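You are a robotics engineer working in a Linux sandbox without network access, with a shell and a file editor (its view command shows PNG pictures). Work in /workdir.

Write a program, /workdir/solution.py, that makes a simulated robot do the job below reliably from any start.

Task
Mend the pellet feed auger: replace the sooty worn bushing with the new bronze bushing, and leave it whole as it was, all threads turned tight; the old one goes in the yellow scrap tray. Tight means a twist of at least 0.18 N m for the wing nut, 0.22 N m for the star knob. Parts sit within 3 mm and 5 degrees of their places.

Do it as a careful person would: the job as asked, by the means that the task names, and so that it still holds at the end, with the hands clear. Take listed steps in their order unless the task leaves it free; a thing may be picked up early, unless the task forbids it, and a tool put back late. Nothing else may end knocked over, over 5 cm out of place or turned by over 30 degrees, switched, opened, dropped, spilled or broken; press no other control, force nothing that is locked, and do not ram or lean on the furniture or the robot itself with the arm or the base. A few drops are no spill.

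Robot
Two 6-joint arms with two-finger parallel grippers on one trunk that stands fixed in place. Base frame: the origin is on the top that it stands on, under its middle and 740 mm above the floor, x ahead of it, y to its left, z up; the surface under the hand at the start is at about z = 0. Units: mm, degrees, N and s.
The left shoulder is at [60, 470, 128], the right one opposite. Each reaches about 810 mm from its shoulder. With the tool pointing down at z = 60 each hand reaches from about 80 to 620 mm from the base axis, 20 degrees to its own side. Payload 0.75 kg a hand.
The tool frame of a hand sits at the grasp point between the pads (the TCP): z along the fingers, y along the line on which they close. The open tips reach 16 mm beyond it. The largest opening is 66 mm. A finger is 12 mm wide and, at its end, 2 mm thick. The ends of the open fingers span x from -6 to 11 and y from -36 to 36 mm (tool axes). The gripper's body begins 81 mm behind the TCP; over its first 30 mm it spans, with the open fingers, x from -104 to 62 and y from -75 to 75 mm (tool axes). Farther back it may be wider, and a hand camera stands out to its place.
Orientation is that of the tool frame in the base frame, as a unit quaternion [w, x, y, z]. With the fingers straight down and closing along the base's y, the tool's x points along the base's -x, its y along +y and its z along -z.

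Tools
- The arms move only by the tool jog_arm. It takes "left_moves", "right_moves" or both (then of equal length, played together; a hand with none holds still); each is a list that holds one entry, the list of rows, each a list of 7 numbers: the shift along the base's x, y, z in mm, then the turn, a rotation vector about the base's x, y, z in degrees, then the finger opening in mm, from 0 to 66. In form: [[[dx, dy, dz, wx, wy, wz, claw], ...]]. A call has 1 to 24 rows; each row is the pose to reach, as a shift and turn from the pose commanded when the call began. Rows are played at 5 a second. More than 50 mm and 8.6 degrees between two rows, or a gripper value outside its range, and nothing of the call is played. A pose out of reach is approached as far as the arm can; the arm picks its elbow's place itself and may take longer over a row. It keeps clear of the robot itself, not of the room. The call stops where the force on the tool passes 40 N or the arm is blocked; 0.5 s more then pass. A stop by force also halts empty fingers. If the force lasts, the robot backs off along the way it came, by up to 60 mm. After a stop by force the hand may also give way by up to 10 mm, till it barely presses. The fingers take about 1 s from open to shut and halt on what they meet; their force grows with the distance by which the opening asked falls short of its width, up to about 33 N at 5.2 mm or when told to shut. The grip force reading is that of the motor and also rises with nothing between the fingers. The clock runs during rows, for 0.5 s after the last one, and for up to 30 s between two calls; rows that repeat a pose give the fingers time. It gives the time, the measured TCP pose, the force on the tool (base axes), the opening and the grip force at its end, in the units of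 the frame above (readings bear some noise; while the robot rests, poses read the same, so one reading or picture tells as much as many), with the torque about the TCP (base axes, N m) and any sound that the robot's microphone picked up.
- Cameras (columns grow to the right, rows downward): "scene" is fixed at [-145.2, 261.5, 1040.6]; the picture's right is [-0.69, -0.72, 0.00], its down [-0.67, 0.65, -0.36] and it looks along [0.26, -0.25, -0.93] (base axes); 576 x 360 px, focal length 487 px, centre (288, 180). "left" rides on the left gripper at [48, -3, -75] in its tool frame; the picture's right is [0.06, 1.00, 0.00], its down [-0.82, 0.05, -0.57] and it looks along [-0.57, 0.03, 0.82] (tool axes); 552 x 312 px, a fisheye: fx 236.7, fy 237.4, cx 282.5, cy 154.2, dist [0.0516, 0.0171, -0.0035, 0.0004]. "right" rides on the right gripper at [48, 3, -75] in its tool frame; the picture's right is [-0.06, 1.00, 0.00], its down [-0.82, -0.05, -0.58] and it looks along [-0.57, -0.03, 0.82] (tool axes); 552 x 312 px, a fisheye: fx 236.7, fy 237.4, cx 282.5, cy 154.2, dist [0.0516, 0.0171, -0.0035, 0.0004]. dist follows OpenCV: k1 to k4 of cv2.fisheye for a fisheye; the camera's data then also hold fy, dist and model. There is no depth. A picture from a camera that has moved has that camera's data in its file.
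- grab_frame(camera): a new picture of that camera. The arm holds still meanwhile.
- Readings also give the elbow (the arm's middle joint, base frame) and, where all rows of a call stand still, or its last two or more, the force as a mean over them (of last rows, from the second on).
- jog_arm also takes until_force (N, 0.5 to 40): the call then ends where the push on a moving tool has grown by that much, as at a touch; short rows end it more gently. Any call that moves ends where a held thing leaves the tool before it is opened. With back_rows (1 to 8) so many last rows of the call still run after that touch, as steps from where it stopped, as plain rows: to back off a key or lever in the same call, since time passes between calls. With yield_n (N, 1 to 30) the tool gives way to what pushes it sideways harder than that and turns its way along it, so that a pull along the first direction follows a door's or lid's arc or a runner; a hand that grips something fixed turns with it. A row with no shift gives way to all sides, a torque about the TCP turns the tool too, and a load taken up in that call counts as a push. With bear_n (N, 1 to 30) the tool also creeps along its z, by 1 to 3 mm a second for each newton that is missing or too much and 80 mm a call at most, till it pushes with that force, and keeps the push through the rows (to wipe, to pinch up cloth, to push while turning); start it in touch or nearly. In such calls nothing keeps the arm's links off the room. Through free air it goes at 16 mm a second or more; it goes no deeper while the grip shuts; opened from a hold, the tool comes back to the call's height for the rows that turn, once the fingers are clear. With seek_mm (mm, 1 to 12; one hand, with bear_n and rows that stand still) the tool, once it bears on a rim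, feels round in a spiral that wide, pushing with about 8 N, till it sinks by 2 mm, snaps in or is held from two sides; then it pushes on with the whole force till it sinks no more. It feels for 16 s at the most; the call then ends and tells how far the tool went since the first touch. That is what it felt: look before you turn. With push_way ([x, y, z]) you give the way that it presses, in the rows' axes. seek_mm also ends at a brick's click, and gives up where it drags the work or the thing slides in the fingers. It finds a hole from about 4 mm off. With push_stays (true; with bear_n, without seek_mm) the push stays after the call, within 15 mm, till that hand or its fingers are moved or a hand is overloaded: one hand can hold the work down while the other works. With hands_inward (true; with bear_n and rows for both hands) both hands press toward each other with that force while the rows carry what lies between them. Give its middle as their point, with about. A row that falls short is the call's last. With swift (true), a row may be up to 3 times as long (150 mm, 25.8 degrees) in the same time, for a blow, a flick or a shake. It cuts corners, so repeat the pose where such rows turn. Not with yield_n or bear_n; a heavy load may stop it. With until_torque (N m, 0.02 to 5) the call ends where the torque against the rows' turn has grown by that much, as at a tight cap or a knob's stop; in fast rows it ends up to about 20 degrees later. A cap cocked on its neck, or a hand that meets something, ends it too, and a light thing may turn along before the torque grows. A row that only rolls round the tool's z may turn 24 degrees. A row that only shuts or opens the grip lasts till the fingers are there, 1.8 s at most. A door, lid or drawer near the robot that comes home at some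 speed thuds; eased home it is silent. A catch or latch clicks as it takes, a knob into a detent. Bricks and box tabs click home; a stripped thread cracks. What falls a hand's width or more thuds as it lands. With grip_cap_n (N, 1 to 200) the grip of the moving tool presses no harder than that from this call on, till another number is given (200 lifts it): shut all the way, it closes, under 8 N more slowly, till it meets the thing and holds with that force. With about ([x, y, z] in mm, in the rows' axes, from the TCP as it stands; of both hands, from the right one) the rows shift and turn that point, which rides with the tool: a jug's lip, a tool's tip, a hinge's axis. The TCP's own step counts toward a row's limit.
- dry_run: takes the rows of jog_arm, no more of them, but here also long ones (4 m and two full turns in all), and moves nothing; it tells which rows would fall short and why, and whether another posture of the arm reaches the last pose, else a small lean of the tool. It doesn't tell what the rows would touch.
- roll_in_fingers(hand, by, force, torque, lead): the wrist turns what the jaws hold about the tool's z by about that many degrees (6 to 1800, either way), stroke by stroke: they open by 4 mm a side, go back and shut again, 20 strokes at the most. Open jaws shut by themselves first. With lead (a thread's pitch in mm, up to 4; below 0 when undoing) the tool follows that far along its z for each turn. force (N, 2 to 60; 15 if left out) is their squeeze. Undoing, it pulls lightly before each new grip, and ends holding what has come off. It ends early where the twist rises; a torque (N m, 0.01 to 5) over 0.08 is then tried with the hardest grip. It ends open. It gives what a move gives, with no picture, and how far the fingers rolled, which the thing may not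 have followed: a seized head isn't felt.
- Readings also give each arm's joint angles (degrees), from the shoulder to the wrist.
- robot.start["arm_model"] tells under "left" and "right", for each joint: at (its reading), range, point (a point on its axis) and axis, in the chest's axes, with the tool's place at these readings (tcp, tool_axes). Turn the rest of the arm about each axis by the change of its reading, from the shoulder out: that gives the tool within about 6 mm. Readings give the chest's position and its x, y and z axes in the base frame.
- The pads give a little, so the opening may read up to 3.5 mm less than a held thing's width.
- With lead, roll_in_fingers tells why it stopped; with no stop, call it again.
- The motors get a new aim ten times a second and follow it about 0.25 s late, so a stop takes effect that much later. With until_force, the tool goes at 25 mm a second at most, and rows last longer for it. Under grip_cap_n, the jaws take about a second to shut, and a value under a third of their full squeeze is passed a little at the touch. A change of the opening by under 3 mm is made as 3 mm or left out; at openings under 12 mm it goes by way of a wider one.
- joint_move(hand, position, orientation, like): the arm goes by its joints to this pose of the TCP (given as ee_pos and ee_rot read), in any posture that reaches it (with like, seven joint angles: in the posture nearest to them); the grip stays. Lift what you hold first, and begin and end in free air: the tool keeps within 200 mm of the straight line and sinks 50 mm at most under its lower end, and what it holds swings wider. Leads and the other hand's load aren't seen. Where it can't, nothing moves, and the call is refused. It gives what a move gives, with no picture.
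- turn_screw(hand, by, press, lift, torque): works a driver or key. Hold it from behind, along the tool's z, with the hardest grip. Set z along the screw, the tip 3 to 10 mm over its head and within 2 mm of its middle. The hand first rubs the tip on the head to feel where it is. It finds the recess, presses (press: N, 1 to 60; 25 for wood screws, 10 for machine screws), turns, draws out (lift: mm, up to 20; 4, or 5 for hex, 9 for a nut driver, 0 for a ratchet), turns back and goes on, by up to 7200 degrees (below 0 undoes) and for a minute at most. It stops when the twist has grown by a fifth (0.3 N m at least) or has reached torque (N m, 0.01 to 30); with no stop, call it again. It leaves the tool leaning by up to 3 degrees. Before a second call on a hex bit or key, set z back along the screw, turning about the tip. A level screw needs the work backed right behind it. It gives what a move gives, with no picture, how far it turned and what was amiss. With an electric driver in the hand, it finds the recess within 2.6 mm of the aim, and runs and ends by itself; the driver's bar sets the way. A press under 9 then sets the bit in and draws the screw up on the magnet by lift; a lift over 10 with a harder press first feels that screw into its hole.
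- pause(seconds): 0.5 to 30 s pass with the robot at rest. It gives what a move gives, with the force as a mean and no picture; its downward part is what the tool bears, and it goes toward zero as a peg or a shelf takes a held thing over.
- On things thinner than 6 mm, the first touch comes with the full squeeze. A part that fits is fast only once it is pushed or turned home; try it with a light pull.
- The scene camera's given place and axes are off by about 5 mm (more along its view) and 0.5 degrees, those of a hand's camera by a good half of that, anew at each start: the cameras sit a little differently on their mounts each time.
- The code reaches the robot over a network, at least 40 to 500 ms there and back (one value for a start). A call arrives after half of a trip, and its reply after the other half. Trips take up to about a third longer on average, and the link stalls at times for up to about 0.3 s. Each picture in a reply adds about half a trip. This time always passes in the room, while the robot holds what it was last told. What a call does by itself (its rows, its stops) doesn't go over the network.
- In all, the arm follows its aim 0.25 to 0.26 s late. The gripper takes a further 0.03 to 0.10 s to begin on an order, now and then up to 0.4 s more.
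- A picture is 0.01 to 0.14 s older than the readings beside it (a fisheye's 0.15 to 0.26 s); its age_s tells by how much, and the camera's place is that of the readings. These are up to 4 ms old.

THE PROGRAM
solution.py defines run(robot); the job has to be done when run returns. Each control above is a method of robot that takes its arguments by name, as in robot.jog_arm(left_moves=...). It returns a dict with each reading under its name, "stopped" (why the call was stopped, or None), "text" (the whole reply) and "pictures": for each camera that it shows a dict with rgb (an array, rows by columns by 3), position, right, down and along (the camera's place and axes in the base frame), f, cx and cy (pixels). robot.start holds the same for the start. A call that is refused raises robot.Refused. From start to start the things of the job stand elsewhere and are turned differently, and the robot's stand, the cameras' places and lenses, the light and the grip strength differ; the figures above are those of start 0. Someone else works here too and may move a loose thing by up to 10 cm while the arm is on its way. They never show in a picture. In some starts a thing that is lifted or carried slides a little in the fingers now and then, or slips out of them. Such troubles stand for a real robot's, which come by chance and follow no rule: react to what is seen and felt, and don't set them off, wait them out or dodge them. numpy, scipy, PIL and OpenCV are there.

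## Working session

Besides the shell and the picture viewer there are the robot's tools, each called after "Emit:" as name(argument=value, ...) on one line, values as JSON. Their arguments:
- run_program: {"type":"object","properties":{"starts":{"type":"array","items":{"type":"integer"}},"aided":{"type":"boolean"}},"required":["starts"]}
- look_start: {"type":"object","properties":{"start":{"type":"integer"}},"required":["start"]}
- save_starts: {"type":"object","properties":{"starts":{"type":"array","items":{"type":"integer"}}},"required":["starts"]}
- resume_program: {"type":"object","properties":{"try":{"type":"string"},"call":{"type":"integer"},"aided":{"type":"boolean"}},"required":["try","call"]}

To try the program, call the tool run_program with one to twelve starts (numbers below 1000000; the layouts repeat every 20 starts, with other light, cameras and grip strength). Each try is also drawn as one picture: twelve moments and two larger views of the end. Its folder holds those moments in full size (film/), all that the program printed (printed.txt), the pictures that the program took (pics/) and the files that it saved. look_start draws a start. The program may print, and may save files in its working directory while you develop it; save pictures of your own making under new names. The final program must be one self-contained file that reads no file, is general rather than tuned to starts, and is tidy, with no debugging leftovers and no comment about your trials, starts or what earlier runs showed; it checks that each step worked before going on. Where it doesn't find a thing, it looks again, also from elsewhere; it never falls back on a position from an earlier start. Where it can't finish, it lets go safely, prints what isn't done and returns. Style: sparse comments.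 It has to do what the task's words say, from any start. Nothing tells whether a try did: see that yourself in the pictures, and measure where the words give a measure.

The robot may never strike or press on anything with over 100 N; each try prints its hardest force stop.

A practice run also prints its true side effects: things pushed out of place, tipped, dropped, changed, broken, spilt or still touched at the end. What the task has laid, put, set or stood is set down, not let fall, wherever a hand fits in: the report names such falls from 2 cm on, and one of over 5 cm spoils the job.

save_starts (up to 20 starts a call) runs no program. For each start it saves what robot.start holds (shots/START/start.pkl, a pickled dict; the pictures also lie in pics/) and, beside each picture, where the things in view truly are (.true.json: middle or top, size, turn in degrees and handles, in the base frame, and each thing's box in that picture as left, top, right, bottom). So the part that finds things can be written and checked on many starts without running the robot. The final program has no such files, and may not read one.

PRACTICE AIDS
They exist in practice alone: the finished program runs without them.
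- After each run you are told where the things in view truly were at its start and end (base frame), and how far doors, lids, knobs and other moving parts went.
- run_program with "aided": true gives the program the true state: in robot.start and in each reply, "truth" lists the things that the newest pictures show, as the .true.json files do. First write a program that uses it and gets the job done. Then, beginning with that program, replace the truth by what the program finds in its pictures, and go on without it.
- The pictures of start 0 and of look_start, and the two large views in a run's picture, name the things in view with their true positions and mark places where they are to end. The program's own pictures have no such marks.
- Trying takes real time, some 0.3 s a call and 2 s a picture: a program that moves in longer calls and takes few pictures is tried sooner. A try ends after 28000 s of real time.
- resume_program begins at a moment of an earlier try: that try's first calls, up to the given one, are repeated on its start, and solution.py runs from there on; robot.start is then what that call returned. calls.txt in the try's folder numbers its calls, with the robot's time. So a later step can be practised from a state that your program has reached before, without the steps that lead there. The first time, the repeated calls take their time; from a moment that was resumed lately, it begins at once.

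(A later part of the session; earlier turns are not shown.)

```bash
cd /workdir && wc -l src/* && cat build.sh && cat src/10_geom.py src/20_vision.py
```

```text
  114 src/10_geom.py
  269 src/20_vision.py
   73 src/30_model.py
  277 src/40_robot.py
  162 src/50_plan.py
  133 src/60_find.py
  262 src/65_bench.py
  403 src/70_job.py
   11 src/80_run.py
 1704 total
#!/bin/bash
cd /workdir; cat src/*.py "$@" > solution.py; python3 -m py_compile solution.py && wc -l solution.py
"""Mends the pellet feed auger: strips it, swaps the bushing and builds it up again."""
import functools

import cv2
import numpy as np
from scipy.spatial.transform import Rotation

X, Y, Z = np.eye(3)
DOWN = np.diag([-1.0, 1.0, -1.0])


def rot(w):
    return cv2.Rodrigues(np.radians(np.asarray(w, float)))[0]


def rotvec(R):
    return Rotation.from_matrix(R).as_rotvec(degrees=True)


def pose(R=np.eye(3), p=(0, 0, 0)):
    T = np.eye(4)
    T[:3, :3], T[:3, 3] = R, p
    return T


def inv(T):
    return pose(T[:3, :3].T, -T[:3, :3].T @ T[:3, 3])


def carry(T, P):
    return np.asarray(P, float) @ T[:3, :3].T + T[:3, 3]


def nudge(T, d):
    """T shifted by d[:3] and turned by d[3:] about its own origin, in its parent's axes."""
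    return pose(rot(d[3:]) @ T[:3, :3], T[:3, 3] + d[:3])


def gap(A, B):
    """The nudge that takes B to A."""
    return np.r_[A[:3, 3] - B[:3, 3], rotvec(A[:3, :3] @ B[:3, :3].T)]


def raised(T, dz):
    return pose(T[:3, :3], T[:3, 3] + Z * dz)


def rolled(T, angle):
    return T @ pose(rot(Z * angle))


def upright(p, yaw=0.0):
    return pose(rot(Z * yaw), p)


def hand_pose(p, yaw, lean=0.0):
    """Fingers down at p; a positive lean takes the wrist away from the camera's side."""
    return pose(rot(Z * yaw) @ rot(Y * lean) @ DOWN, p)


def yaw_of(T):
    return np.degrees(np.arctan2(-T[0, 1], T[1, 1]))


def tilt_of(T):
    return np.degrees(np.arccos(np.clip(T[2, 2], -1, 1)))


def wrap(a, period=360.0):
    return (a + period / 2) % period - period / 2


def norm(v):
    return float(np.linalg.norm(v))


class Chain:
    """The joint chain of one arm, as the motors read it."""

    def __init__(self, model, chest):
        self.live = [i for i, a in enumerate(model["axis"]) if norm(a) > 0.5]
        self.at = np.array(model["at"])[self.live]
        self.points = np.array(model["point"])[self.live] + chest
        axes = np.array(model["axis"])[self.live]
        self.axes = axes / np.linalg.norm(axes, axis=1)[:, None]
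        self.limits = np.array(model["range"], float)[self.live]
        self.tool = pose(Rotation.from_matrix(np.array(model["tool_axes"]).T).as_matrix(), np.array(model["tcp"]) + chest)

    def links(self, q):
        """The tool's pose, and each joint's axis and a point on it."""
        R, p, axes, points = np.eye(3), np.zeros(3), np.zeros((6, 3)), np.zeros((6, 3))
        for i, turn in enumerate(q - self.at):
            axes[i], points[i] = R @ self.axes[i], R @ self.points[i] + p
            R = R @ rot(self.axes[i] * turn)
            p = points[i] - R @ self.points[i]
        return pose(R, p) @ self.tool, axes, points

    def forward(self, q):
        return self.links(q)[0]

    def solve(self, goal, q):
        """Joint angles near q for the goal, or None."""
        q = np.array(q, float)
        for _ in range(25):
            T, axes, points = self.links(q)
            e = gap(goal, T)
            if np.abs(e).max() < 0.01:
                return q
            J = np.vstack([np.radians(np.cross(axes, T[:3, 3] - points).T), axes.T])
            step = np.linalg.solve(J.T @ J + 1e-4 * np.eye(6), J.T @ e)
            q += step * min(1.0, 25 / np.abs(step[:5]).max())
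        return None


FINGER = np.array([(-34, 9, -72), (-22.4, 5.7, -40), (-2, 0, 16), (7.7, 0, 16), (7.7, 2.1, 16), (14.8, 17.4, -20),
                   (20, 19, -24), (20, 75, -24), (0, 95, -60), (-34, 60, -72)])
FINGER_EDGES = [((5.4, 0.06, 15.95), (-2.0, 0.06, 16.02), np.linspace(0.1, 0.75, 6)),
                ((-2.0, 0.06, 16.02), (-22.45, 5.73, -40), np.linspace(0.08, 0.9, 22)),
                ((15.94, 19.81, -25), (7.72, 2.1, 16), np.linspace(0.25, 0.92, 16))]


class View:
    """One picture with its lens."""

    MARGIN = 32

    def __init__(self, picture):
        self.rgb = picture["rgb"]
        self.height, self.width = self.rgb.shape[:2]
        self.f = np.array([picture["f"], picture.get("fy", picture["f"])])
        self.c = np.array([picture["cx"], picture["cy"]]) - 0.5
        self.k = picture.get("dist")
        axes = np.array([picture["right"], picture["down"], picture["along"]]).T
        self.read = pose(Rotation.from_matrix(axes).as_matrix(), picture["position"])
        self.pose = self.read
        self.lab = cv2.GaussianBlur(cv2.cvtColor(self.rgb.astype(np.float32) / 255, cv2.COLOR_RGB2LAB), (0, 0), 0.6)
        self.masked = np.zeros((self.height, self.width), bool)

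    def pixels(self, P, camera=None):
        C = carry(inv(self.pose if camera is None else camera), P)
        if self.k is None:
            return C[..., :2] / np.maximum(C[..., 2:], 1e-3) * self.f + self.c
        r = np.hypot(C[..., 0], C[..., 1]) + 1e-9
        t = np.arctan2(r, C[..., 2])
        return C[..., :2] * (t * self.stretch(t) / r)[..., None] * self.f + self.c

    def stretch(self, t):
        t2, k = t * t, self.k
        return 1 + t2 * (k[0] + t2 * (k[1] + t2 * (k[2] + t2 * k[3])))

    def rays(self, uv):
        """Unit rays in the camera's own axes."""
        m = (np.asarray(uv, float) - self.c) / self.f
        r = np.hypot(m[..., 0], m[..., 1]) + 1e-9
        t = np.arctan(r)
        if self.k is not None:
            for _ in range(8):
                t = r / self.stretch(t)
        return np.concatenate([m * (np.sin(t) / r)[..., None], np.cos(t)[..., None]], -1)

    def on_level(self, uv, z):
        d = self.rays(uv) @ self.pose[:3, :3].T
        return self.pose[:3, 3] + d * ((z - self.pose[2, 3]) / np.minimum(d[..., 2:], -1e-3))

    def sample(self, uv, image=None):
        uv = np.atleast_2d(uv).astype(np.float32)
        flat = uv.reshape(-1, uv.shape[-2], 2)
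        out = cv2.remap(self.lab if image is None else image, flat[..., 0], flat[..., 1], cv2.INTER_CUBIC,
                        borderMode=cv2.BORDER_REPLICATE)
        return out.reshape(uv.shape[:-1] + out.shape[2:])

    def clear(self, uv):
        i = np.round(uv).astype(int)
        ok = (i[..., 0] >= 0) & (i[..., 0] < self.width) & (i[..., 1] >= 0) & (i[..., 1] < self.height)
        ok[ok] = ~self.masked[i[ok][:, 1], i[ok][:, 0]]
        return ok

    def mask_fingers(self, mount, opening):
        t = np.linspace(0, 1, 8, endpoint=False)[:, None, None]
        outline = (FINGER + t * (np.roll(FINGER, -1, 0) - FINGER)).transpose(1, 0, 2).reshape(-1, 3) + Y * opening / 2
        mask = np.zeros((self.height, self.width), np.uint8)
        for side in (-1, 1):
            cv2.fillPoly(mask, [np.round(self.pixels(outline * (1, side, 1), mount)).astype(np.int32)], 1)
        rows, cols = np.mgrid[:self.height, :self.width]
        mask[np.hypot(cols - self.c[0], rows - self.c[1]) > 1.13 * self.f[0]] = 1
        mask[[0, -1]] = 1
        self.masked = cv2.dilate(mask, np.ones((5, 5), np.uint8)) > 0

    def project_edges(self, P, along, camera):
        uv = self.pixels(P, camera)
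        t = self.pixels(P + 0.2 * along, camera) - uv
        length = np.linalg.norm(t, axis=1) + 1e-9
        return uv, np.c_[t[:, 1], -t[:, 0]] / length[:, None], length * 5

    def edges_near(self, uv, normal, reach, rising=False):
        """Offsets and strengths of the three strongest edges along each normal."""
        t = np.arange(-reach - 1, reach + 1.1, 0.5)
        line = uv[:, None] + t[None, :, None] * normal[:, None]
        side = np.c_[-normal[:, 1], normal[:, 0]][:, None]
        profile = sum(self.sample(line + k * side) for k in (-1, 0, 1)) / 3
        slope = profile[:, 2:] - profile[:, :-2]
        g = np.maximum(slope[..., 0], 0) if rising else np.linalg.norm(slope, axis=2)
        a, b, c = g[:, :-2], g[:, 1:-1], g[:, 2:]
        peak = np.where((b > a) & (b >= c), b, 0)
        offset = t[2:-2] + 0.25 * (a - c) / np.minimum(a - 2 * b + c, -1e-6)
        best = np.argsort(-peak, 1)[:, :3]
        return np.take_along_axis(offset, best, 1), np.take_along_axis(peak, best, 1)

    def contrasts(self):
        """For each of 12 directions, how much of an edge lies across it at each pixel."""
        gx, gy = (cv2.Sobel(self.lab, cv2.CV_32F, i, 1 - i) / 8 for i in (1, 0))
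        maps = []
        for a in np.arange(12) * np.pi / 12:
            c, s = np.cos(a), np.sin(a)
            g = np.clip(np.linalg.norm(gx * c + gy * s, axis=2) - np.linalg.norm(gy * c - gx * s, axis=2), 0, None)
            g = np.where(self.masked, 0.1, g / (g + 2)).astype(np.float32)
            maps.append(np.pad(cv2.GaussianBlur(g, (0, 0), 1.5), self.MARGIN, constant_values=0.1))
        return maps

    def best_turn(self, P, along, camera, reach):
        """The turn of the camera, by up to reach pixels, that lays these edges on the most contrast."""
        uv, normal, _ = self.project_edges(P, along, camera)
        bins = np.round(np.arctan2(normal[:, 1], normal[:, 0]) / np.pi * 12).astype(int) % 12
        size, middle = 2 * reach + 1, np.median(uv, 0)
        score = sum(self.contrasts[k][y:y + size, x:x + size] for k, (x, y) in zip(bins, np.round(uv).astype(int) + self.MARGIN - reach))
        y, x = np.unravel_index(score.argmax(), score.shape)
        return pose(rot(np.degrees(np.cross(self.rays(middle + (x - reach, y - reach)), self.rays(middle)))))


class Solid:
    """An upright prism: a round one, or one over a polygon. Plain solids hide edges but offer none."""

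    def __init__(self, z0, z1, centre=(0, 0), radius=None, outline=None, plain=False, bore=0.0, rims=(0, 1), uprights=True):
        self.z, self.centre, self.radius, self.bore = (z0, z1), np.array(centre, float), radius, bore
        self.outline = None if outline is None else np.array(outline, float) + self.centre
        self.plain, self.rims, self.uprights = plain, rims, uprights

    def edges(self, eye, step):
        points, along = [], []

        def line(a, b):
            a, b = np.array(a, float), np.array(b, float)
            n = max(1, round(norm(b - a) / step))
            points.append(a + (np.arange(n)[:, None] + 0.5) / n * (b - a))
            along.append(np.tile((b - a) / norm(b - a), (n, 1)))

        def circle(radius, z):
            a = np.linspace(0, 2 * np.pi, max(12, int(2 * np.pi * radius / step)), endpoint=False)
            points.append(np.c_[self.centre + radius * np.c_[np.cos(a), np.sin(a)], 0 * a + z])
            along.append(np.c_[-np.sin(a), np.cos(a), 0 * a])

        for z in (self.z[i] for i in self.rims):
            if self.outline is None:
                circle(self.radius, z)
            else:
                for a, b in zip(self.outline, np.roll(self.outline, -1, 0)):
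                    line((*a, z), (*b, z))
        if self.bore:
            circle(self.bore, self.z[int(eye[2] > self.z[0])])
        corners = self.outline
        if corners is None:
            d = eye[:2] - self.centre
            a = np.arctan2(d[1], d[0]) + np.array([-1, 1]) * np.arccos(min(1, self.radius / (norm(d) + 1e-6)))
            corners = self.centre + self.radius * np.c_[np.cos(a), np.sin(a)]
        for c in corners if self.uprights else ():
            line((*c, self.z[0]), (*c, self.z[1]))
        return np.vstack(points), np.vstack(along)

    def points(self, step=6.0):
        """Points all over its walls and its top."""
        if self.outline is None:
            a = np.linspace(0, 2 * np.pi, max(8, int(2 * np.pi * self.radius / step)), endpoint=False)
            rim = self.centre + self.radius * np.c_[np.cos(a), np.sin(a)]
        else:
            rim = np.vstack([np.linspace(a, b, 1 + int(norm(b - a) / step), endpoint=False)
                             for a, b in zip(self.outline, np.roll(self.outline, -1, 0))])
        top = np.mgrid[rim[:, 0].min():rim[:, 0].max():step * 1.5, rim[:, 1].min():rim[:, 1].max():step * 1.5].reshape(2, -1).T
        if self.outline is None:
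            top = top[np.linalg.norm(top - self.centre, axis=1) < self.radius]
        levels = np.linspace(*self.z, 2 + int((self.z[1] - self.z[0]) / step / 2))
        return np.vstack([np.c_[xy, np.full(len(xy), z)] for xy, z in [(top, self.z[1]), *((rim, z) for z in levels)]])

    def hides(self, P, eye, skin=0.3):
        D = eye - P
        D = np.where(np.abs(D) < 1e-6, 1e-6, D)
        a, b = (self.z[0] + skin - P[:, 2]) / D[:, 2], (self.z[1] - skin - P[:, 2]) / D[:, 2]
        near, far = np.maximum(np.minimum(a, b), 0), np.minimum(np.maximum(a, b), 1)
        if self.radius is None:
            a = (self.outline.min(0) + skin - P[:, :2]) / D[:, :2]
            b = (self.outline.max(0) - skin - P[:, :2]) / D[:, :2]
            return np.minimum(far, np.maximum(a, b).min(1)) > np.maximum(near, np.minimum(a, b).max(1))
        o = P[:, :2] - self.centre
        A, B = (D[:, :2] ** 2).sum(1), (o * D[:, :2]).sum(1)
        root = np.sqrt(np.maximum(B * B - A * ((o * o).sum(1) - (self.radius - skin) ** 2), 0))
        return np.minimum(far, (root - B) / A) > np.maximum(near, (-root - B) / A)


class Wire:
    """An edge that hides nothing."""

    plain = False

    def __init__(self, points):
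        self.points = np.array(points, float)

    def edges(self, eye, step):
        along = np.gradient(self.points, axis=0)
        return self.points, along / np.linalg.norm(along, axis=1)[:, None]

    def hides(self, P, eye, skin):
        return np.zeros(len(P), bool)


def ring(radius, z0, z1, centre=(0, 0), **options):
    """A round solid of which only the top rim shows."""
    return Solid(z0, z1, centre, radius, rims=(1,), uprights=False, **options)


def block(x0, x1, y0, y1, z0, z1, **options):
    return Solid(z0, z1, outline=[(x0, y0), (x1, y0), (x1, y1), (x0, y1)], **options)


def lobed(count, radius, depth, points):
    a = np.linspace(0, 2 * np.pi, count * points, endpoint=False)
    return (radius - depth * (1 - np.cos(count * a)) / 2)[:, None] * np.c_[np.cos(a), np.sin(a)]


def seen_edges(view, solids, camera, others=(), step=2.0):
    """Edge points of the solids that this camera sees; others are (solids, their pose in the same frame)."""
    eye = camera[:3, 3]
    P, along = (np.vstack(a) for a in zip(*(s.edges(eye, step) for s in solids if not s.plain)))
    uv, normal, length = view.project_edges(P, along, camera)
    ok = view.clear(uv) & (length > 0.2)
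    for shape, T in [(solids, np.eye(4)), *others]:
        local, local_eye = carry(inv(T), P), carry(inv(T), eye)
        for s in shape:
            ok &= ~s.hides(local, local_eye, 0.3 if shape is solids else -0.5)
    return P[ok], along[ok]


def fit_edges(view, edges, camera_at, prior, reaches, noise=1.2, rising=False):
    """Fits the parameters d of camera_at(d) so that edges(camera) meet the picture's.

    Gives d, its covariance, the share of edge points that were met, and their number."""
    d, weight = np.zeros(len(prior)), np.linalg.inv(prior)
    spread, share, count = prior, 0.0, 0
    for reach in reaches:
        camera = camera_at(d)
        P, along = edges(camera)
        if len(P) < 8:
            return d, prior, 0.0, 0
        uv, normal, _ = view.project_edges(P, along, camera)
        offset, strength = view.edges_near(uv, normal, reach, rising)
        w = np.clip((strength - 1) / 5, 0, 1) / (1 + (offset / max(reach / 3, 0.6)) ** 2) ** 2
        e, w = offset[np.arange(len(P)), w.argmax(1)], w.max(1)
        J = np.array([((view.pixels(P, camera_at(d + 0.01 * unit)) - uv) * normal).sum(1) * 100 for unit in np.eye(len(d))]).T
        spread = np.linalg.inv(J.T @ (J * w[:, None]) / noise ** 2 + weight)
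        d = d + spread @ (J.T @ (w * e) / noise ** 2 - weight @ d)
        share, count = float(np.mean((np.abs(e) < 0.9) & (w > 0.08))), len(P)
    return d, spread, share, count


def fit_part(view, shape, guess, spread, reaches, others=(), camera=None, step=1.5):
    """The pose near the guess at which the shape's edges meet the picture's, and the share that do."""
    camera = view.pose if camera is None else camera
    around = [(solids, inv(guess) @ T) for solids, T in others]
    d, _, share, _ = fit_edges(view, lambda eye: seen_edges(view, shape, eye, around, step),
                               lambda d: inv(nudge(guess, d)) @ camera, spread, reaches, 0.8)
    return nudge(guess, d), share


def slide_into_place(view, shape, guess, reach):
    """The guess, slid along the table to where the shape's edges best meet the picture's."""
    camera = inv(guess) @ view.pose
    P, along = seen_edges(view, shape, camera)
    if len(P) < 8:
        return guess
    middle = carry(guess, P.mean(0))
    uv = view.pixels(middle, view.pose @ view.best_turn(P, along, camera, reach))
    return pose(p=view.on_level(uv, middle[2]) - middle) @ guess
```

```bash
cd /workdir && cat src/30_model.py src/40_robot.py
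```

```text
def cloud(solids):
    return np.vstack([s.points() for s in solids])


class Kind:
    """How a part looks and is held: pinch is the pads' height over its foot, period the turn between like grips."""

    def __init__(self, edges, bulk, pinch, width, period, pitch=0.0, travel=0.0, tumbles=1):
        self.edges, self.bulk, self.points = edges, bulk, cloud(bulk)
        self.low, self.high = self.points.min(0), self.points.max(0)
        self.pinch, self.width, self.period, self.pitch, self.travel = pinch, width, period, pitch, travel
        self.open = min(66.0, width + 20)
        # How it can rest on the table: upright, on its side and upside down.
        self.rests = [np.eye(4), pose(rot(Y * 90), (-pinch, 0, self.high[0])), pose(rot(Y * 180), Z * self.high[2])][:tumbles]


PADS = 12.0  # how far beyond the TCP the pads pinch
# The auger's frame: origin on the table under the shaft, x along the plate. Its chute may be on either side.
STUD = 55.0
STUD_THREAD, STUD_TOP, SHOULDER, SHAFT_THREAD, SHAFT_TOP = 116.0, 128.0, 136.0, 150.0, 164.0
HOUSING = [block(-85.4, 85.4, -60.3, 60.3, 0, 4), Solid(4, 80, radius=30.5, rims=()), block(-70, 70, -36, 36, 80, 94),
           block(-23.1, 23.1, -74.5, 74.5, 20, 61.3, plain=True), ring(10.4, 93, 94),
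           *(ring(4.7, 4, 9.5, (70.2 * i, 45.2 * j)) for i in (-1, 1) for j in (-1, 1)),
           *(ring(6.85, 94, 106, (STUD * i, 0)) for i in (-1, 1)),
           *(Solid(106, STUD_TOP, (STUD * i, 0), 3, plain=True) for i in (-1, 1)),
           Solid(94, SHOULDER, radius=6, plain=True), Solid(SHOULDER, SHAFT_TOP, radius=4, plain=True)]
HOUSING_POINTS = cloud(HOUSING)
SEATED_PLATE = block(-70, 70, -20, 20, 106, 116)
TRAY = [block(-65, 65, -50, -45, 0, 25), block(-65, 65, 45, 50, 0, 25), block(-65, -60, -50, 50, 0, 25), block(60, 65, -50, 50, 0, 25)]
TRAY_POINTS = cloud(TRAY)
TRAY_FLOOR = 4.0
ROBOT_POINTS = np.vstack([cloud([Solid(0, 30, radius=45), Solid(0, 150, radius=25)]),
                          *(Solid(0, z, (60, y), r).points(10) for y in (-470, 470) for z, r in ((30, 100), (170, 50)))])
# How each is spotted from afar: a colour, the level and half sizes of its patch, and the shape.
AUGER_MARK = "red", 113, (70, 20), HOUSING + [SEATED_PLATE]
TRAY_MARK = "yellow", 15, (65, 50), TRAY

ARC = np.radians(np.linspace(20, 170, 12))
BUSHING = Kind([Solid(12, 24, radius=17, bore=6.4), Solid(0, 12, radius=10, rims=(0,))],
               [Solid(12, 24, radius=17), Solid(0, 12, radius=10)], 19, 32, 15, tumbles=3)
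PLATE = Kind([block(-70, 70, -20, 20, 0, 10), ring(6.8, 0, 10), *(ring(3.45, 0, 10, (STUD * i, 0)) for i in (-1, 1))],
             [block(-70, 70, -20, 20, 0, 10)], 5.5, 39.5, 180)
NUT = Kind([ring(7.04, 0, 11, bore=3.1),
            *(Wire(np.c_[i * (12 + 5.1 * np.cos(ARC)), 0 * ARC + 1.76 * j, 13.6 + 6.2 * np.sin(ARC)]) for i in (-1, 1) for j in (-1, 1))],
           [Solid(0, 11, radius=7), block(-17, 17, -2, 2, 4, 20)], 7.5, 12.5, 180, pitch=1.0, travel=6.3)
GEAR = Kind([ring(24, 0, 14, outline=lobed(24, 28, 3.6, 2), bore=4.3)], [Solid(0, 14, radius=28)], 6, 53.2, 15, tumbles=2)
KNOB = Kind([ring(14, 15, 28.5, outline=lobed(6, 16.85, 3.05, 10)), Solid(0, 15, radius=8, plain=True)],
            [Solid(15, 28.5, radius=17), Solid(0, 15, radius=8)], 20.5, 30, 60, pitch=1.25, travel=8.0, tumbles=3)


class Part:
    """One part. Its pose is in the auger's frame while it is on its pin, else in the base frame, or None if not known.

    Its gates are the heights at which it may catch on its way down the pin, each with the play that it has there."""

    def __init__(self, name, kind, seat, gates, colour=None, pinned=True):
        self.name, self.kind, self.seat, self.gates, self.colour = name, kind, upright(seat), gates, colour
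        self.top = gates[0][0]
        self.pinned, self.pose, self.last_seen = pinned, self.seat if pinned else None, None

    def rest(self):
        return round(tilt_of(self.pose) / 90)

    def lose(self, T):
        self.pinned, self.pose, self.last_seen = False, None, T[:3, 3]


def hold_on(kind, turn, lean, along=0.0):
    """A hand's pose in the part's frame."""
    height = kind.pinch + (abs(lean) / 15 if abs(lean) < 60 else -2.5 * (abs(lean) > 110))
    return hand_pose((along, 0, height), turn, lean) @ pose(p=(0, 0, -PADS))


class Trouble(Exception):
    pass


class Calibration:
    """Kalman filter for the auger's place and, per arm, joint offsets, camera mount, base and local error."""

    def __init__(self):
        arm = np.r_[0.6, 0.6, 0.6, 2.5, 2.5, 2.5, [3.0] * 3, [0.35] * 3, [1.5] * 3, [0.4] * 3, [0.1] * 3]
        self.x = np.zeros(3 + 2 * len(arm))
        self.P = np.diag(np.r_[1.0, 1.0, 1.0, arm, arm] ** 2)
        self.first = {"left": 3, "right": 3 + len(arm)}
        self.local_spread = arm[15:] ** 2

    def auger(self, x=None):
        x = self.x if x is None else x
        return upright((x[0], x[1], 0), x[2])

    def suppose(self, T):
        """Starts anew from a rough place of the auger."""
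        self.x[:3] = *T[:2, 3], yaw_of(T)
        self.P[:3], self.P[:, :3] = 0, 0
        self.P[:3, :3] = np.diag([22.0, 22.0, 5.0]) ** 2

    def age(self, hand, distance):
        """The local error fades as the hand moves on."""
        i = np.arange(15, 21) + self.first[hand]
        keep = np.exp(-distance / 150)
        self.x[i] *= keep
        self.P[i] *= keep
        self.P[:, i] *= keep
        self.P[i, i] += (1 - keep ** 2) * self.local_spread + self.local_spread * 0.05

    def observe(self, predict, fit):
        """predict(x) gives a camera pose; fit(pose, covariance) gives its correction and covariance, or None."""
        T = predict(self.x)
        H = np.array([gap(predict(self.x + 0.01 * unit), T) * 100 for unit in np.eye(len(self.x))]).T
        S = H @ self.P @ H.T + np.diag([0.1] * 3 + [0.03] * 3) ** 2
        found = fit(T, S)
        if found is None:
            return False
        d, spread = found
        K = self.P @ H.T @ np.linalg.inv(S)
        step = K @ d
        self.x = self.x + step
        self.x = self.x + K @ (H @ step - gap(predict(self.x), T))
        self.P = self.P - K @ (S - spread) @ K.T
        return True


class Arm:
    """One arm, moved in true poses: the readings corrected by the calibration."""

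    # Short of the robot's own body, of a wall behind the shoulder, of the stretched elbow and of the wrist's flip.
    LIMITS = np.array([(-75.3, 75.3), (-18, 68), (27, 170), (-120, 120), (9, 123.5), (-171, 171)])
    HOME = np.array([0.0, -12, 80, 0, 112, 0])
    EASE = np.array([2.0, 5, 22, 10, 10, 10])
    FRICTION = np.array([0.15, 0.25, 0.55, 0.22, 0.28, 0.25])

    def __init__(self, robot, name, calibration):
        self.robot, self.name, self.cal = robot, name, calibration
        start = robot.start
        self.chain = Chain(start["arm_model"][name], np.array(start["chest position"]))
        self.shoulder = self.chain.points[1]
        self.side = np.sign(self.shoulder[1])
        self.take(start)
        self.lens = inv(self.chain.forward(self.q)) @ View(start["pictures"][name]).read
        self.claw = 66.0
        self.learned = np.zeros((2, 6))
        self.lag = self.band(self.q).mean(0)
        self.adrift, self.calibrated = True, False
        self.load, self.grasp, self.shunned = None, None, []
        self.last_look = self.tool

    def take(self, reply):
        w, x, y, z = reply[self.name + "_ee_rot"]
        read = pose(Rotation.from_quat([x, y, z, w]).as_matrix(), reply[self.name + "_ee_pos"])
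        coarse = np.array(reply[self.name + "_joint angles"])[self.chain.live]
        fine = self.chain.solve(read, coarse)
        self.q = coarse if fine is None else fine
        self.opening = reply[self.name + "_opening"]
        self.twist = -np.dot(reply[self.name + "_torque"], read[:3, 2])
        return reply

    def errors(self, x=None):
        first = self.cal.first[self.name]
        return (self.cal.x if x is None else x)[first:first + 21]

    def tool_at(self, q, x=None):
        e = self.errors(x)
        return nudge(self.chain.forward(q + e[:6]), e[15:] + np.r_[e[12:15], 0, 0, 0])

    def mount(self, x=None):
        return nudge(self.lens, self.errors(x)[6:12])

    @property
    def tool(self):
        return self.tool_at(self.q)

    def joints(self, goal, q):
        """The joint readings near q that put the true tool at the goal, or None."""
        e = self.errors()
        q = self.chain.solve(nudge(goal, -e[15:] - np.r_[e[12:15], 0, 0, 0]), q + e[:6])
        return None if q is None else q - e[:6]

    def reach(self, goal, spare=0.0):
        """As joints, but from anywhere and only within the limits."""
        out = goal[:3, 3] - 200 * goal[:3, 2] - self.shoulder
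        swing = np.degrees(np.arctan2(-self.side * out[1], out[0]))
        if norm(out) > 620 or abs(swing) > 80:
            return None
        q = self.joints(goal, np.array([swing, 10, 70, 0, 100, 0]))
        if q is None:
            return None
        q[5] = wrap(q[5])
        return q if self.strain(q) <= 1 + spare else None

    def strain(self, q):
        """0 well within the joints' limits, 1 at the nearest one."""
        return max(0.0, (1 - np.minimum(q - self.LIMITS[:, 0], self.LIMITS[:, 1] - q) / self.EASE).max())

    def band(self, q):
        """Command less reading of each joint as it turns down and as it turns up: its sag, less and plus its friction."""
        T, axes, points = self.chain.links(q)
        masses, load = np.array([points[2], points[4], T[:3, 3]]), np.zeros(6)
        for i in (1, 2):
            load[i] = axes[i] @ np.cross((0.6, 0.6, 0.4) @ (masses - points[i]), Z) / 500
        friction = self.FRICTION + (0, 0.5 * abs(load[1]), 0, 0, 0, 0)
        return 0.92 * load + np.array([-friction, friction]) + self.learned

    def send(self, rows, claw=None, **options):
        """Plays rows and keeps track of how far the command leads the joints."""
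        claws = np.broadcast_to(self.claw if claw is None else claw, len(rows))
        poses = [np.eye(4), *(nudge(np.eye(4), row) for row in rows)]
        if any(norm(d[:3]) > 49 or norm(d[3:]) > 8.4 for d in map(gap, poses[1:], poses)):
            options["swift"] = True
        moves = [[float(v) for v in (*row, c)] for row, c in zip(rows, claws)]
        aim = nudge(self.chain.forward(self.q + self.lag), rows[-1])
        reply = self.take(self.robot.jog_arm(**{self.name + "_moves": [moves]}, **options))
        self.claw = float(claws[-1])
        q = self.chain.solve(aim, self.q)
        if q is None or reply["stopped"]:
            self.lag, self.adrift = self.band(self.q).mean(0), True
        else:
            self.lag = q - self.q
        return reply

    def resync(self):
        """In free air: orders the pose that the arm is in, so that the command is known again."""
        aim = self.q + self.band(self.q).mean(0)
        T = self.chain.forward(aim)
        x, y, z, w = Rotation.from_matrix(T[:3, :3]).as_quat().tolist()
        try:
            self.take(self.robot.joint_move(hand=self.name, position=T[:3, 3].tolist(), orientation=[w, x, y, z]))
        except self.robot.Refused:
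            return
        self.lag, self.adrift = aim - self.q, False

    def rest(self, seconds=0.5):
        before = self.q
        self.take(self.robot.pause(seconds=seconds))
        self.lag = self.lag + before - self.q

    def play(self, targets, claw=None, eager=1.0, learn=0.0, **options):
        """Plays joint targets, each joint led by its friction in the way that it goes. In free air it can learn that lead."""
        start, q, rows = self.chain.forward(self.q + self.lag), self.q, []
        low, high = self.band(q)
        way = np.clip(2 * (self.lag - low) / np.maximum(high - low, 0.1) - 1, -1, 1)
        for new in targets:
            way = np.clip(way + (new - q) * 14, -1, 1)
            q = new
            low, high = self.band(q)
            rows.append(gap(self.chain.forward(q + (low + high + (high - low) * way * eager) / 2), start))
        reply = self.send(rows, claw, **options)
        if learn and not self.adrift:
            shares = np.clip([0.5 - way, 0.5 + way], 0, 1)
            self.learned = np.clip(self.learned + learn * shares * np.clip(q - self.q, -0.5, 0.5), -0.7, 0.7)
        return reply

    def follow(self, goals, claw=None, **options):
        targets = [self.q]
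        for goal in goals:
            targets.append(self.joints(goal, targets[-1]))
            if targets[-1] is None:
                raise Trouble("a pose is out of reach")
        return self.play(targets[1:], claw, **options)

    def move(self, goal, speed=15.0, claw=None, **options):
        """Goes straight to the goal, by so many mm a row."""
        here = self.tool
        d = gap(goal, here)
        n = int(np.clip(np.ceil(max(norm(d[:3]) / speed, norm(d[3:]) / 7)), 1, 24))
        return self.follow([nudge(here, d * (i + 1) / n) for i in range(n)], claw, **options)

    def travel(self, way, claw=None):
        """Goes through these joint poses, with a soft start and end."""
        way = np.vstack([self.q, way])
        shifts = np.linalg.norm(np.diff([self.tool_at(q)[:3, 3] for q in way], axis=0), axis=1)
        rows = np.r_[0, np.cumsum(np.maximum(shifts / 30, (np.abs(np.diff(way, axis=0)) / (6, 6, 6, 6, 6, 13)).max(1)) + 1e-6)]
        t = np.linspace(0, 1, int(np.clip(np.ceil(rows[-1]), 1, 24)) + 1)[1:]
        t = (t - 0.4 * np.sin(2 * np.pi * t) / (2 * np.pi)) * rows[-1]
        return self.play(np.transpose([np.interp(t, rows, joint) for joint in way.T]), claw, learn=0.25)

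    def settle(self, goal, side=0.7, height=1.5, tries=3):
        for _ in range(tries):
            e = gap(goal, self.tool)
            if norm(e[:2]) < side and abs(e[2]) < height and norm(e[3:]) < 1:
                return
            self.move(goal, 8, learn=0.6)

    def approach(self, goal, speed=10.0, side=0.8, height=1.0):
        self.move(goal, speed, learn=0.6)
        self.settle(goal, side, height)

    def grip(self, claw):
        return self.send([np.zeros(6)], claw)

    def look(self):
        self.rest()
        view = View(self.robot.grab_frame(camera=self.name)["pictures"][self.name])
        q = self.chain.solve(view.read @ inv(self.lens), self.q)
        view.q, view.opening = self.q if q is None else q, self.opening
        moved = gap(self.tool, self.last_look)
        self.cal.age(self.name, norm(moved[:3]) + norm(moved[3:]))
        self.last_look = self.tool
        self.place(view)
        return view

    def camera(self, view, x=None):
        return self.tool_at(view.q, x) @ self.mount(x)

    def place(self, view):
        view.pose = self.camera(view)
        view.tool = self.tool_at(view.q)
        view.mask_fingers(self.mount(), view.opening)

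    def fit_fingers(self, view):
        """Finds the camera's true place on the hand from the outline of the open fingers."""
        points, along = [], []
        for side in (-1, 1):
            for a, b, t in FINGER_EDGES:
                a, b = ((np.array(v) + Y * view.opening / 2) * (1, side, 1) for v in (a, b))
                points.append(a + t[:, None] * (b - a))
                along.append(np.tile(-side * (b - a) / norm(b - a), (len(t), 1)))
        edges = np.vstack(points), np.vstack(along)

        def fit(T, S):
            d, spread, share, _ = fit_edges(view, lambda _: edges, lambda d: nudge(T, d), S,
                                            (20, 20, 14, 10, 6, 4, 3, 2, 2), 0.6, rising=True)
            return (d, spread + np.diag([0.15] * 3 + [0.0] * 3) ** 2) if share > 0.6 else None

        ok = self.cal.observe(self.mount, fit)
        self.place(view)
        return ok

    def fit_auger(self, view, shape, others=(), wide=False, guess=None):
        """Corrects the calibration by the auger's edges; others are (solids, pose in the auger's frame)."""
        def edges(camera):
            return seen_edges(view, shape, camera, others, 2.5)

        def fit(T, S):
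            start = T if guess is None else guess
            for reach in (32, 6) if wide else ():
                P, along = edges(start)
                if len(P) < 60:
                    return None
                start = start @ view.best_turn(P, along, start, reach)
            reaches = (9, 9, 7, 7, 5, 5, 4, 3, 3, 2, 2, 2) if wide else (4, 3, 3, 2, 2)
            d, spread, view.share, view.count = fit_edges(view, edges, lambda d: nudge(start, d), S, reaches)
            return (gap(nudge(start, d), T), spread) if view.share > 0.55 and view.count > 60 else None

        view.share = view.count = 0
        ok = self.cal.observe(lambda x: inv(self.cal.auger(x)) @ self.camera(view, x), fit)
        self.place(view)
        return ok
```

```bash
cd /workdir && cat src/50_plan.py src/60_find.py
```

```text
LEANS = (0, 6, -6, 12, -12, 18, -18, 24, -24, 30, -30, 36, -36, 42, -42)
HAND_BOXES = [((-104, -75, -135), (62, 75, -81)), ((20, -25, -100), (66, 25, -62)), ((-55, -55, -245), (55, 55, -135))]
HAND_CORNERS = np.array([(x, y, high[2]) for low, high in HAND_BOXES for x in (low[0], high[0]) for y in (low[1], high[1])])
STROKE_OPEN = 45.0


def outside(P, low, high):
    return np.maximum(np.subtract(low, P), P - high).max(1)


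def clearance(tool, opening, points, kind=None, grasp=None):
    """How far the hand, and what it holds, stays from the points and the hand's body from the table."""
    near = points[np.abs(points - tool[:3, 3] + 110 * tool[:3, 2]).max(1) < 200]
    room = carry(tool, HAND_CORNERS)[:, 2].min() - 8
    if len(near):
        P = carry(inv(tool), near)
        x, y, back = P[:, 0], np.abs(P[:, 1]) - opening / 2, 16 - P[:, 2]
        fingers = np.max([-2 - 0.365 * back - x, x - 7.7 - 0.2 * back, -y, y - 2.1 - 0.43 * back, -back, back - 97], 0)
        room = min(room, fingers.min(), *(outside(P, *box).min() - 5 for box in HAND_BOXES))
        if kind is not None:
            room = min(room, outside(carry(inv(grasp), P), kind.low, kind.high).min())
    return room


def forearm_clearance(arm, q, points):
    tall = points[points[:, 2] > 110]
    elbow, wrist = arm.chain.links(q)[2][[2, 4]]
    t = np.clip((tall - wrist) @ (elbow - wrist) / norm(elbow - wrist) ** 2, 0, 1)
    return np.linalg.norm(tall - wrist - t[:, None] * (elbow - wrist), axis=1).min(initial=500) - 45


def hump(lean, share):
    """How far a leaning hand rises on its way back, so that the lower finger stays clear."""
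    return 0.45 * abs(lean) * np.sin(np.pi * share)


def lean_of(tool):
    return 180 - tilt_of(tool)


class Planner:
    """Rates poses and ways of one arm among obstacle points."""

    def __init__(self, arm, points):
        self.arm, self.points, self.known = arm, points, {}

    def cost(self, tool, opening, rise, strokes=False):
        """What it costs to work at this pose and rise from it, or inf; strokes turn half a round from here."""
        key = (*np.round(tool[:3] * (100, 100, 100, 1)).ravel(), opening, rise, strokes)
            self.known[key] = self.rate(tool, opening, rise, strokes)

    def rate(self, tool, opening, rise, strokes):
        arm, strain, room = self.arm, 0.0, 12.0
        if any(norm(d[:3]) < 45 and norm(d[3:]) < 25 for d in (gap(raised(tool, rise), T) for T in arm.shunned)):
            return np.inf
        # A hold that is already taken gets some leeway.
        spare, dip = (0.3, 5) if arm.load else (0.0, 1)
        if carry(tool, [(x, y * opening / 2, 16) for x in (-2, 7.7) for y in (-1, 1)])[:, 2].min() < -dip:
            return np.inf
        for dz in (rise, 0):
            q = arm.reach(raised(tool, dz), spare)
            if q is None:
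                return np.inf
            strain = max(strain, arm.strain(q))
        if strokes:
            far = arm.joints(rolled(tool, 90), q)
            if far is None or abs(2 * far[5] - q[5]) > arm.LIMITS[5, 1]:
                return np.inf
        poses = [(raised(tool, dz), opening) for dz in np.linspace(0, rise, 4)]
        if strokes:
            poses += [(raised(rolled(tool, 180 * t), hump(lean_of(tool), t)), STROKE_OPEN) for t in np.linspace(0, 1, 13)]
        for T, gape in poses:
            room = min(room, clearance(T, gape, self.points))
            if room < 0.5:
                return np.inf
        room = min(room, forearm_clearance(arm, q, self.points))
        return strain + 1.5 * (1 - room / 12) + abs(q[5]) / 600 if room > 0.5 else np.inf

    def placing(self, kind, grasp, places, bound=np.inf):
        """The cheapest of the places, (extra cost, pose, rise) in rising cost, for a part held so."""
        best = bound, None
        for extra, place, rise in places:
            if extra >= best[0]:
                break
            cost = extra + self.cost(place @ inv(grasp), kind.open, rise, kind.pitch > 0 and place[2, 3] > 100)
            if cost < best[0]:
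                best = cost, place
        return best

    def hold(self, kind, source, rise, places, strokes=False, step=15):
        """The cheapest hold on a part at source with which it also gets to one of the places, or None."""
        if not places:
            return None
        best, slant = (np.inf, None), (tilt_of(source) + tilt_of(places[0][1])) / 2
        turns = range(0, 360, step if strokes or kind.period == 15 else kind.period)
        for lean in LEANS:
            for along in (0, 20, -20, 35, -35) if kind is PLATE else (0,):
                base = abs(lean) / 9 + 0.4 * (lean < 0) + abs(along) / 15
                if base >= best[0]:
                    continue
                if slant < 20:
                    holds = [hold_on(kind, turn, lean, along) for turn in turns]
                else:
                    holds = [hold_on(kind, 0, lean - slant), hold_on(kind, 180, lean + slant)]
                costs = [base + self.cost(source @ hold, kind.open, rise, strokes) for hold in holds]
                for i in np.argsort(costs)[:4]:
                    if costs[i] < best[0]:
                        cost, place = self.placing(kind, inv(holds[i]), places, best[0] - costs[i])
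                        if place is not None:
                            best = costs[i] + cost, holds[i]
        if best[1] is None and step > 5 and slant < 20 and (strokes or kind is BUSHING):
            return self.hold(kind, source, rise, places, strokes, 5)
        return best[1]

    def room_at(self, q, opening):
        arm = self.arm
        tool, kind = arm.tool_at(q), arm.load and arm.load.kind
        lowest = carry(tool @ arm.grasp, kind.points)[:, 2].min() if kind else tool[2, 3] - 16
        return min(lowest, clearance(tool, opening, self.points, kind, arm.grasp), forearm_clearance(arm, q, self.points))

    def ascent(self, q, opening):
        """Joint poses, with their heights, that lead up from q, sidestepping where the arm or the room asks for it."""
        arm, way = self.arm, []
        while True:
            tool = arm.tool_at(q)
            way.append((tool[2, 3], q))
            inward = (arm.shoulder - tool[:3, 3] + 200 * tool[:3, 2]) * (1, 1, 0)
            best = -np.inf, None
            for step, turn in [(0, 0), *((step, turn) for step in (18, 36) for turn in (0, 60, -60, 120, -120, 180))]:
                if tool[2, 3] > 340 or best[0] > 20 - step / 6:
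                    break
                new = arm.reach(pose(tool[:3, :3], tool[:3, 3] + rot(Z * turn) @ inward / norm(inward) * step + Z * 40),
                                spare=max(0, arm.strain(q) - 1) + 0.2)
                if new is not None:
                    new[5] = q[5] + wrap(new[5] - q[5])
                    best = max(best, (min(21, self.room_at(new, opening)) - step / 6, new), key=lambda option: option[0])
            q = best[1]
            if q is None:
                return way

    def room_along(self, way, opening):
        steps = (np.linspace(a, b, 2 + int((np.abs(b - a) * (1, 1, 1, 0.5, 0.5, 0.2)).max() / 1.2)) for a, b in zip(way, way[1:]))
        return min(self.room_at(q, opening) for step in steps for q in step)

    def route(self, goal, opening):
        """Legs, each a list of joint poses, that lead to the goal over everything in between; none if there is no way."""
        start = self.arm.q
        wanted = min(20, self.room_at(start, opening) - 1, self.room_at(goal, opening) - 1)
        best = self.room_along([start, goal], opening), [[goal]]
        ascents = [] if best[0] >= wanted else [self.ascent(q, opening) for q in (start, goal)]
        for height, via in [*((height, []) for height in range(130, 371, 40)), (250, [Arm.HOME]), (370, [Arm.HOME])]:
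            if best[0] >= wanted:
                break
            up, down = ([q for i, (z, q) in enumerate(way) if not i or z < height + 20] for way in ascents)
            room = self.room_along(up + via + down[::-1], opening)
            if room > best[0] + 1:
                best = room, [leg for leg in (up[1:], via, down[-1:], down[-2::-1]) if leg]
        return best[1] if best[0] >= min(wanted, 2) else []


def tint(view, name):
    """How much each pixel has the colour of that name, from 0 to 1, whatever the light's cast."""
    light = np.log(view.rgb.astype(np.float32) + 12)
    ratios = light[..., :2] - light[..., 1:]
    u, v = np.moveaxis(ratios - np.median(ratios[(view.lab[..., 0] > 45) & ~view.masked], 0), -1, 0)
    strength = {"red": (u - np.maximum(v, 0) - 0.15) / 0.3, "yellow": (v - 1.5 * u - 0.1) / 0.2,
                "bronze": np.minimum(u + v - 0.2, 2 * v - u) / 0.3}[name]
    return cv2.GaussianBlur(np.clip(strength, 0, 1), (0, 0), 0.8)


def morph(mask, operation, radius):
    disc = cv2.getStructuringElement(cv2.MORPH_ELLIPSE, (2 * radius + 1,) * 2)
    return cv2.morphologyEx(mask.astype(np.uint8), operation, disc) > 0


def regions(mask, least):
    count, labels, stats, _ = cv2.connectedComponentsWithStats(mask.astype(np.uint8), connectivity=4)
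    return [labels == i for i in range(1, count) if stats[i, cv2.CC_STAT_AREA] >= least]


def busy(view, limit):
    """Pixels that are on an edge or dark, as no bare table is."""
    lab = cv2.GaussianBlur(view.lab, (0, 0), 0.9)
    slope = np.hypot(*(np.linalg.norm(cv2.Sobel(lab, cv2.CV_32F, i, 1 - i) / 8, axis=2) for i in (0, 1)))
    return (slope > limit) | (lab[..., 0] < 30)


def tabletop(view):
    """Pixels of the wide plain stretches."""
    marks = sum(regions(busy(view, 1.6), 30), view.masked | (np.linalg.norm(view.lab[..., 1:], axis=2) > 30))
    wide = regions(morph(~marks, cv2.MORPH_ERODE, 3 if view.k is None else 9), 2000 if view.k is None else 800)
    return morph(sum(wide, np.zeros_like(marks)), cv2.MORPH_DILATE, 3 if view.k is None else 9)


class Table:
    """A map of the table: where it is bare, and what stands on it besides the job's things."""

    CELL, LOW, HIGH = 4.0, np.array([-40.0, -600.0]), np.array([640.0, 600.0])
    TALLEST = 270.0

    def __init__(self):
        self.grid = np.stack(np.meshgrid(*(np.arange(a, b, self.CELL) for a, b in zip(self.LOW, self.HIGH)), [0.0], indexing="ij"), -1)[:, :, 0]
        self.bare = np.zeros(self.grid.shape[:2], bool)
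        self.obstacles = self.cells(24) + Z * self.TALLEST

    def index(self, P):
        i = np.clip(np.round((np.asarray(P)[..., :2] - self.LOW) / self.CELL).astype(int), 0, np.subtract(self.bare.shape, 1))
        return i[..., 0], i[..., 1]

    def cells(self, step):
        return self.grid[::int(step / self.CELL), ::int(step / self.CELL)].reshape(-1, 3)

    def slope(self, cells, middle):
        """Points over the cells that rise from the one nearest to the work, as a thing that leans away from it."""
        distance = np.linalg.norm(cells - middle, axis=1)
        return cells + Z * np.minimum(2 * (distance - distance.min()) + 20, self.TALLEST)[:, None]

    def assume_full(self, middle):
        cells = self.cells(16)
        self.obstacles = self.slope(cells[np.linalg.norm(cells - middle, axis=1) > 90], middle)

    def covered(self, points, margin):
        """The cells under these points, with a margin."""
        mask = np.zeros(self.bare.shape, bool)
        mask[self.index(points)] = True
        return morph(morph(mask, cv2.MORPH_CLOSE, 3), cv2.MORPH_DILATE, round(margin / self.CELL))

    def chart(self, views, middle, known):
        """Maps the table from the views; known are points of the things that count apart."""
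        distance, none = np.linalg.norm(self.grid - middle, axis=2), np.zeros_like(self.bare)
        plain = (morph(self.top(view, tabletop(view), 0)[0] > 0.5, cv2.MORPH_ERODE, 1) for view in views)
        bare = sum((r for mask in plain for r in regions(mask, 30) if distance[r].min() < 380), none)
        bare = morph(sum((r for r in regions(morph(bare, cv2.MORPH_OPEN, 2), 2000) if distance[r].min() < 250), none), cv2.MORPH_DILATE, 1)
        rest = ~morph(bare, cv2.MORPH_DILATE, 1) & ~self.covered(np.vstack([known, ROBOT_POINTS]), 24)
        blocked = morph(morph(rest, cv2.MORPH_OPEN, 9), cv2.MORPH_CLOSE, 12)
        self.bare = morph(bare, cv2.MORPH_DILATE, 1) & ~blocked
        self.obstacles = np.vstack([ROBOT_POINTS, *(self.slope(self.grid[::3, ::3][r[::3, ::3]], middle) for r in regions(blocked, 300))])

    def top(self, view, image, z):
        """The image as it lies on the level z, and where the view shows that level."""
        uv = view.pixels(self.grid + Z * z)
        seen = view.clear(uv)
        return view.sample(uv, image.astype(np.float32)) * seen, seen

    def stamp(self, cue, seen, half, count, yaws=range(0, 180, 6)):
        """The best places, as (score, pose), of a rectangle that holds the cue while its surround does not."""
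        def mean(part):
            return np.divide(*(cv2.filter2D(a.astype(np.float32), -1, part / part.sum()) + b for a, b in ((cue, 0), (seen, 0.15))))

        n = int(norm(half) / self.CELL) + 6
        cells = np.stack(np.mgrid[-n:n + 1, -n:n + 1], -1) * self.CELL
        outs = [(np.abs(cells @ rot(Z * yaw)[:2, :2]) - half).max(-1) for yaw in yaws]
        scores = [mean(out < 0) - 1.5 * mean((out > 5) & (out < 22)) for out in outs]
        best, turn, found = np.max(scores, 0), np.argmax(scores, 0), []
        for _ in range(count):
            i = np.unravel_index(best.argmax(), best.shape)
            found.append((best[i], upright(self.grid[i], yaws[turn[i]])))
            best[np.linalg.norm(self.grid - self.grid[i], axis=2) < max(40, 0.7 * max(half))] = -1
        return [place for place in found if place[0] > 0.12]

    def spot(self, view, colour, z, half, shape):
        """Places of a big coloured thing whose edges the view bears out, as (score, pose), the best first."""
        found = []
        for score, guess in self.stamp(*self.top(view, tint(view, colour), z), half, 3):
            T, share = fit_part(view, shape, guess, np.diag(np.square([8, 8, 3, 0.7, 0.7, 6])), (7, 5, 4, 3, 3, 2, 2, 2), step=4)
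            found.append((score * share, upright(T[:3, 3] * (1, 1, 0), yaw_of(T))))
        return sorted(found, key=lambda place: -place[0])

    def blobs(self, views, points, colour, half):
        """Places of small things that the views show on the table, apart from the things that the points stand for."""
        relief = np.zeros(self.bare.shape, np.float32)
        np.maximum.at(relief, self.index(points), points[:, 2])
        relief = cv2.dilate(cv2.morphologyEx(relief, cv2.MORPH_CLOSE, np.ones((5, 5), np.uint8)), np.ones((3, 3), np.uint8))
        cue, weight = 0, 0
        for view in views:
            marks = tint(view, colour) if colour else morph(busy(view, 3.5), cv2.MORPH_CLOSE, 2)
            top, seen = self.top(view, marks, 10)
            eye = view.pose[:3, 3]
            for z in (3, *range(10, int(min(self.TALLEST, eye[2])), 10)):
                seen &= relief[self.index(self.grid + (eye - self.grid) * max(z - 10, 0) / (eye[2] - 10))] < z
            cue, weight = cue + top * seen, weight + seen
        yaws = range(0, 180, 6) if half[0] > 2 * half[1] else (0,)
        return [T for _, T in self.stamp(cue / np.maximum(weight, 1), weight > 0, half, 4, yaws)]

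    def room(self, taken):
        """A function that gives how far a place is from all that is not bare table."""
        used = np.zeros(self.bare.shape, np.uint8)
        used[self.index(taken)] = 1
        free = self.bare & (cv2.morphologyEx(used, cv2.MORPH_CLOSE, np.ones((5, 5), np.uint8)) == 0)
        distance = cv2.distanceTransform(np.pad(free, 1).astype(np.uint8), cv2.DIST_L2, 5)[1:-1, 1:-1] * self.CELL
        return lambda p: distance[self.index(p)]
```

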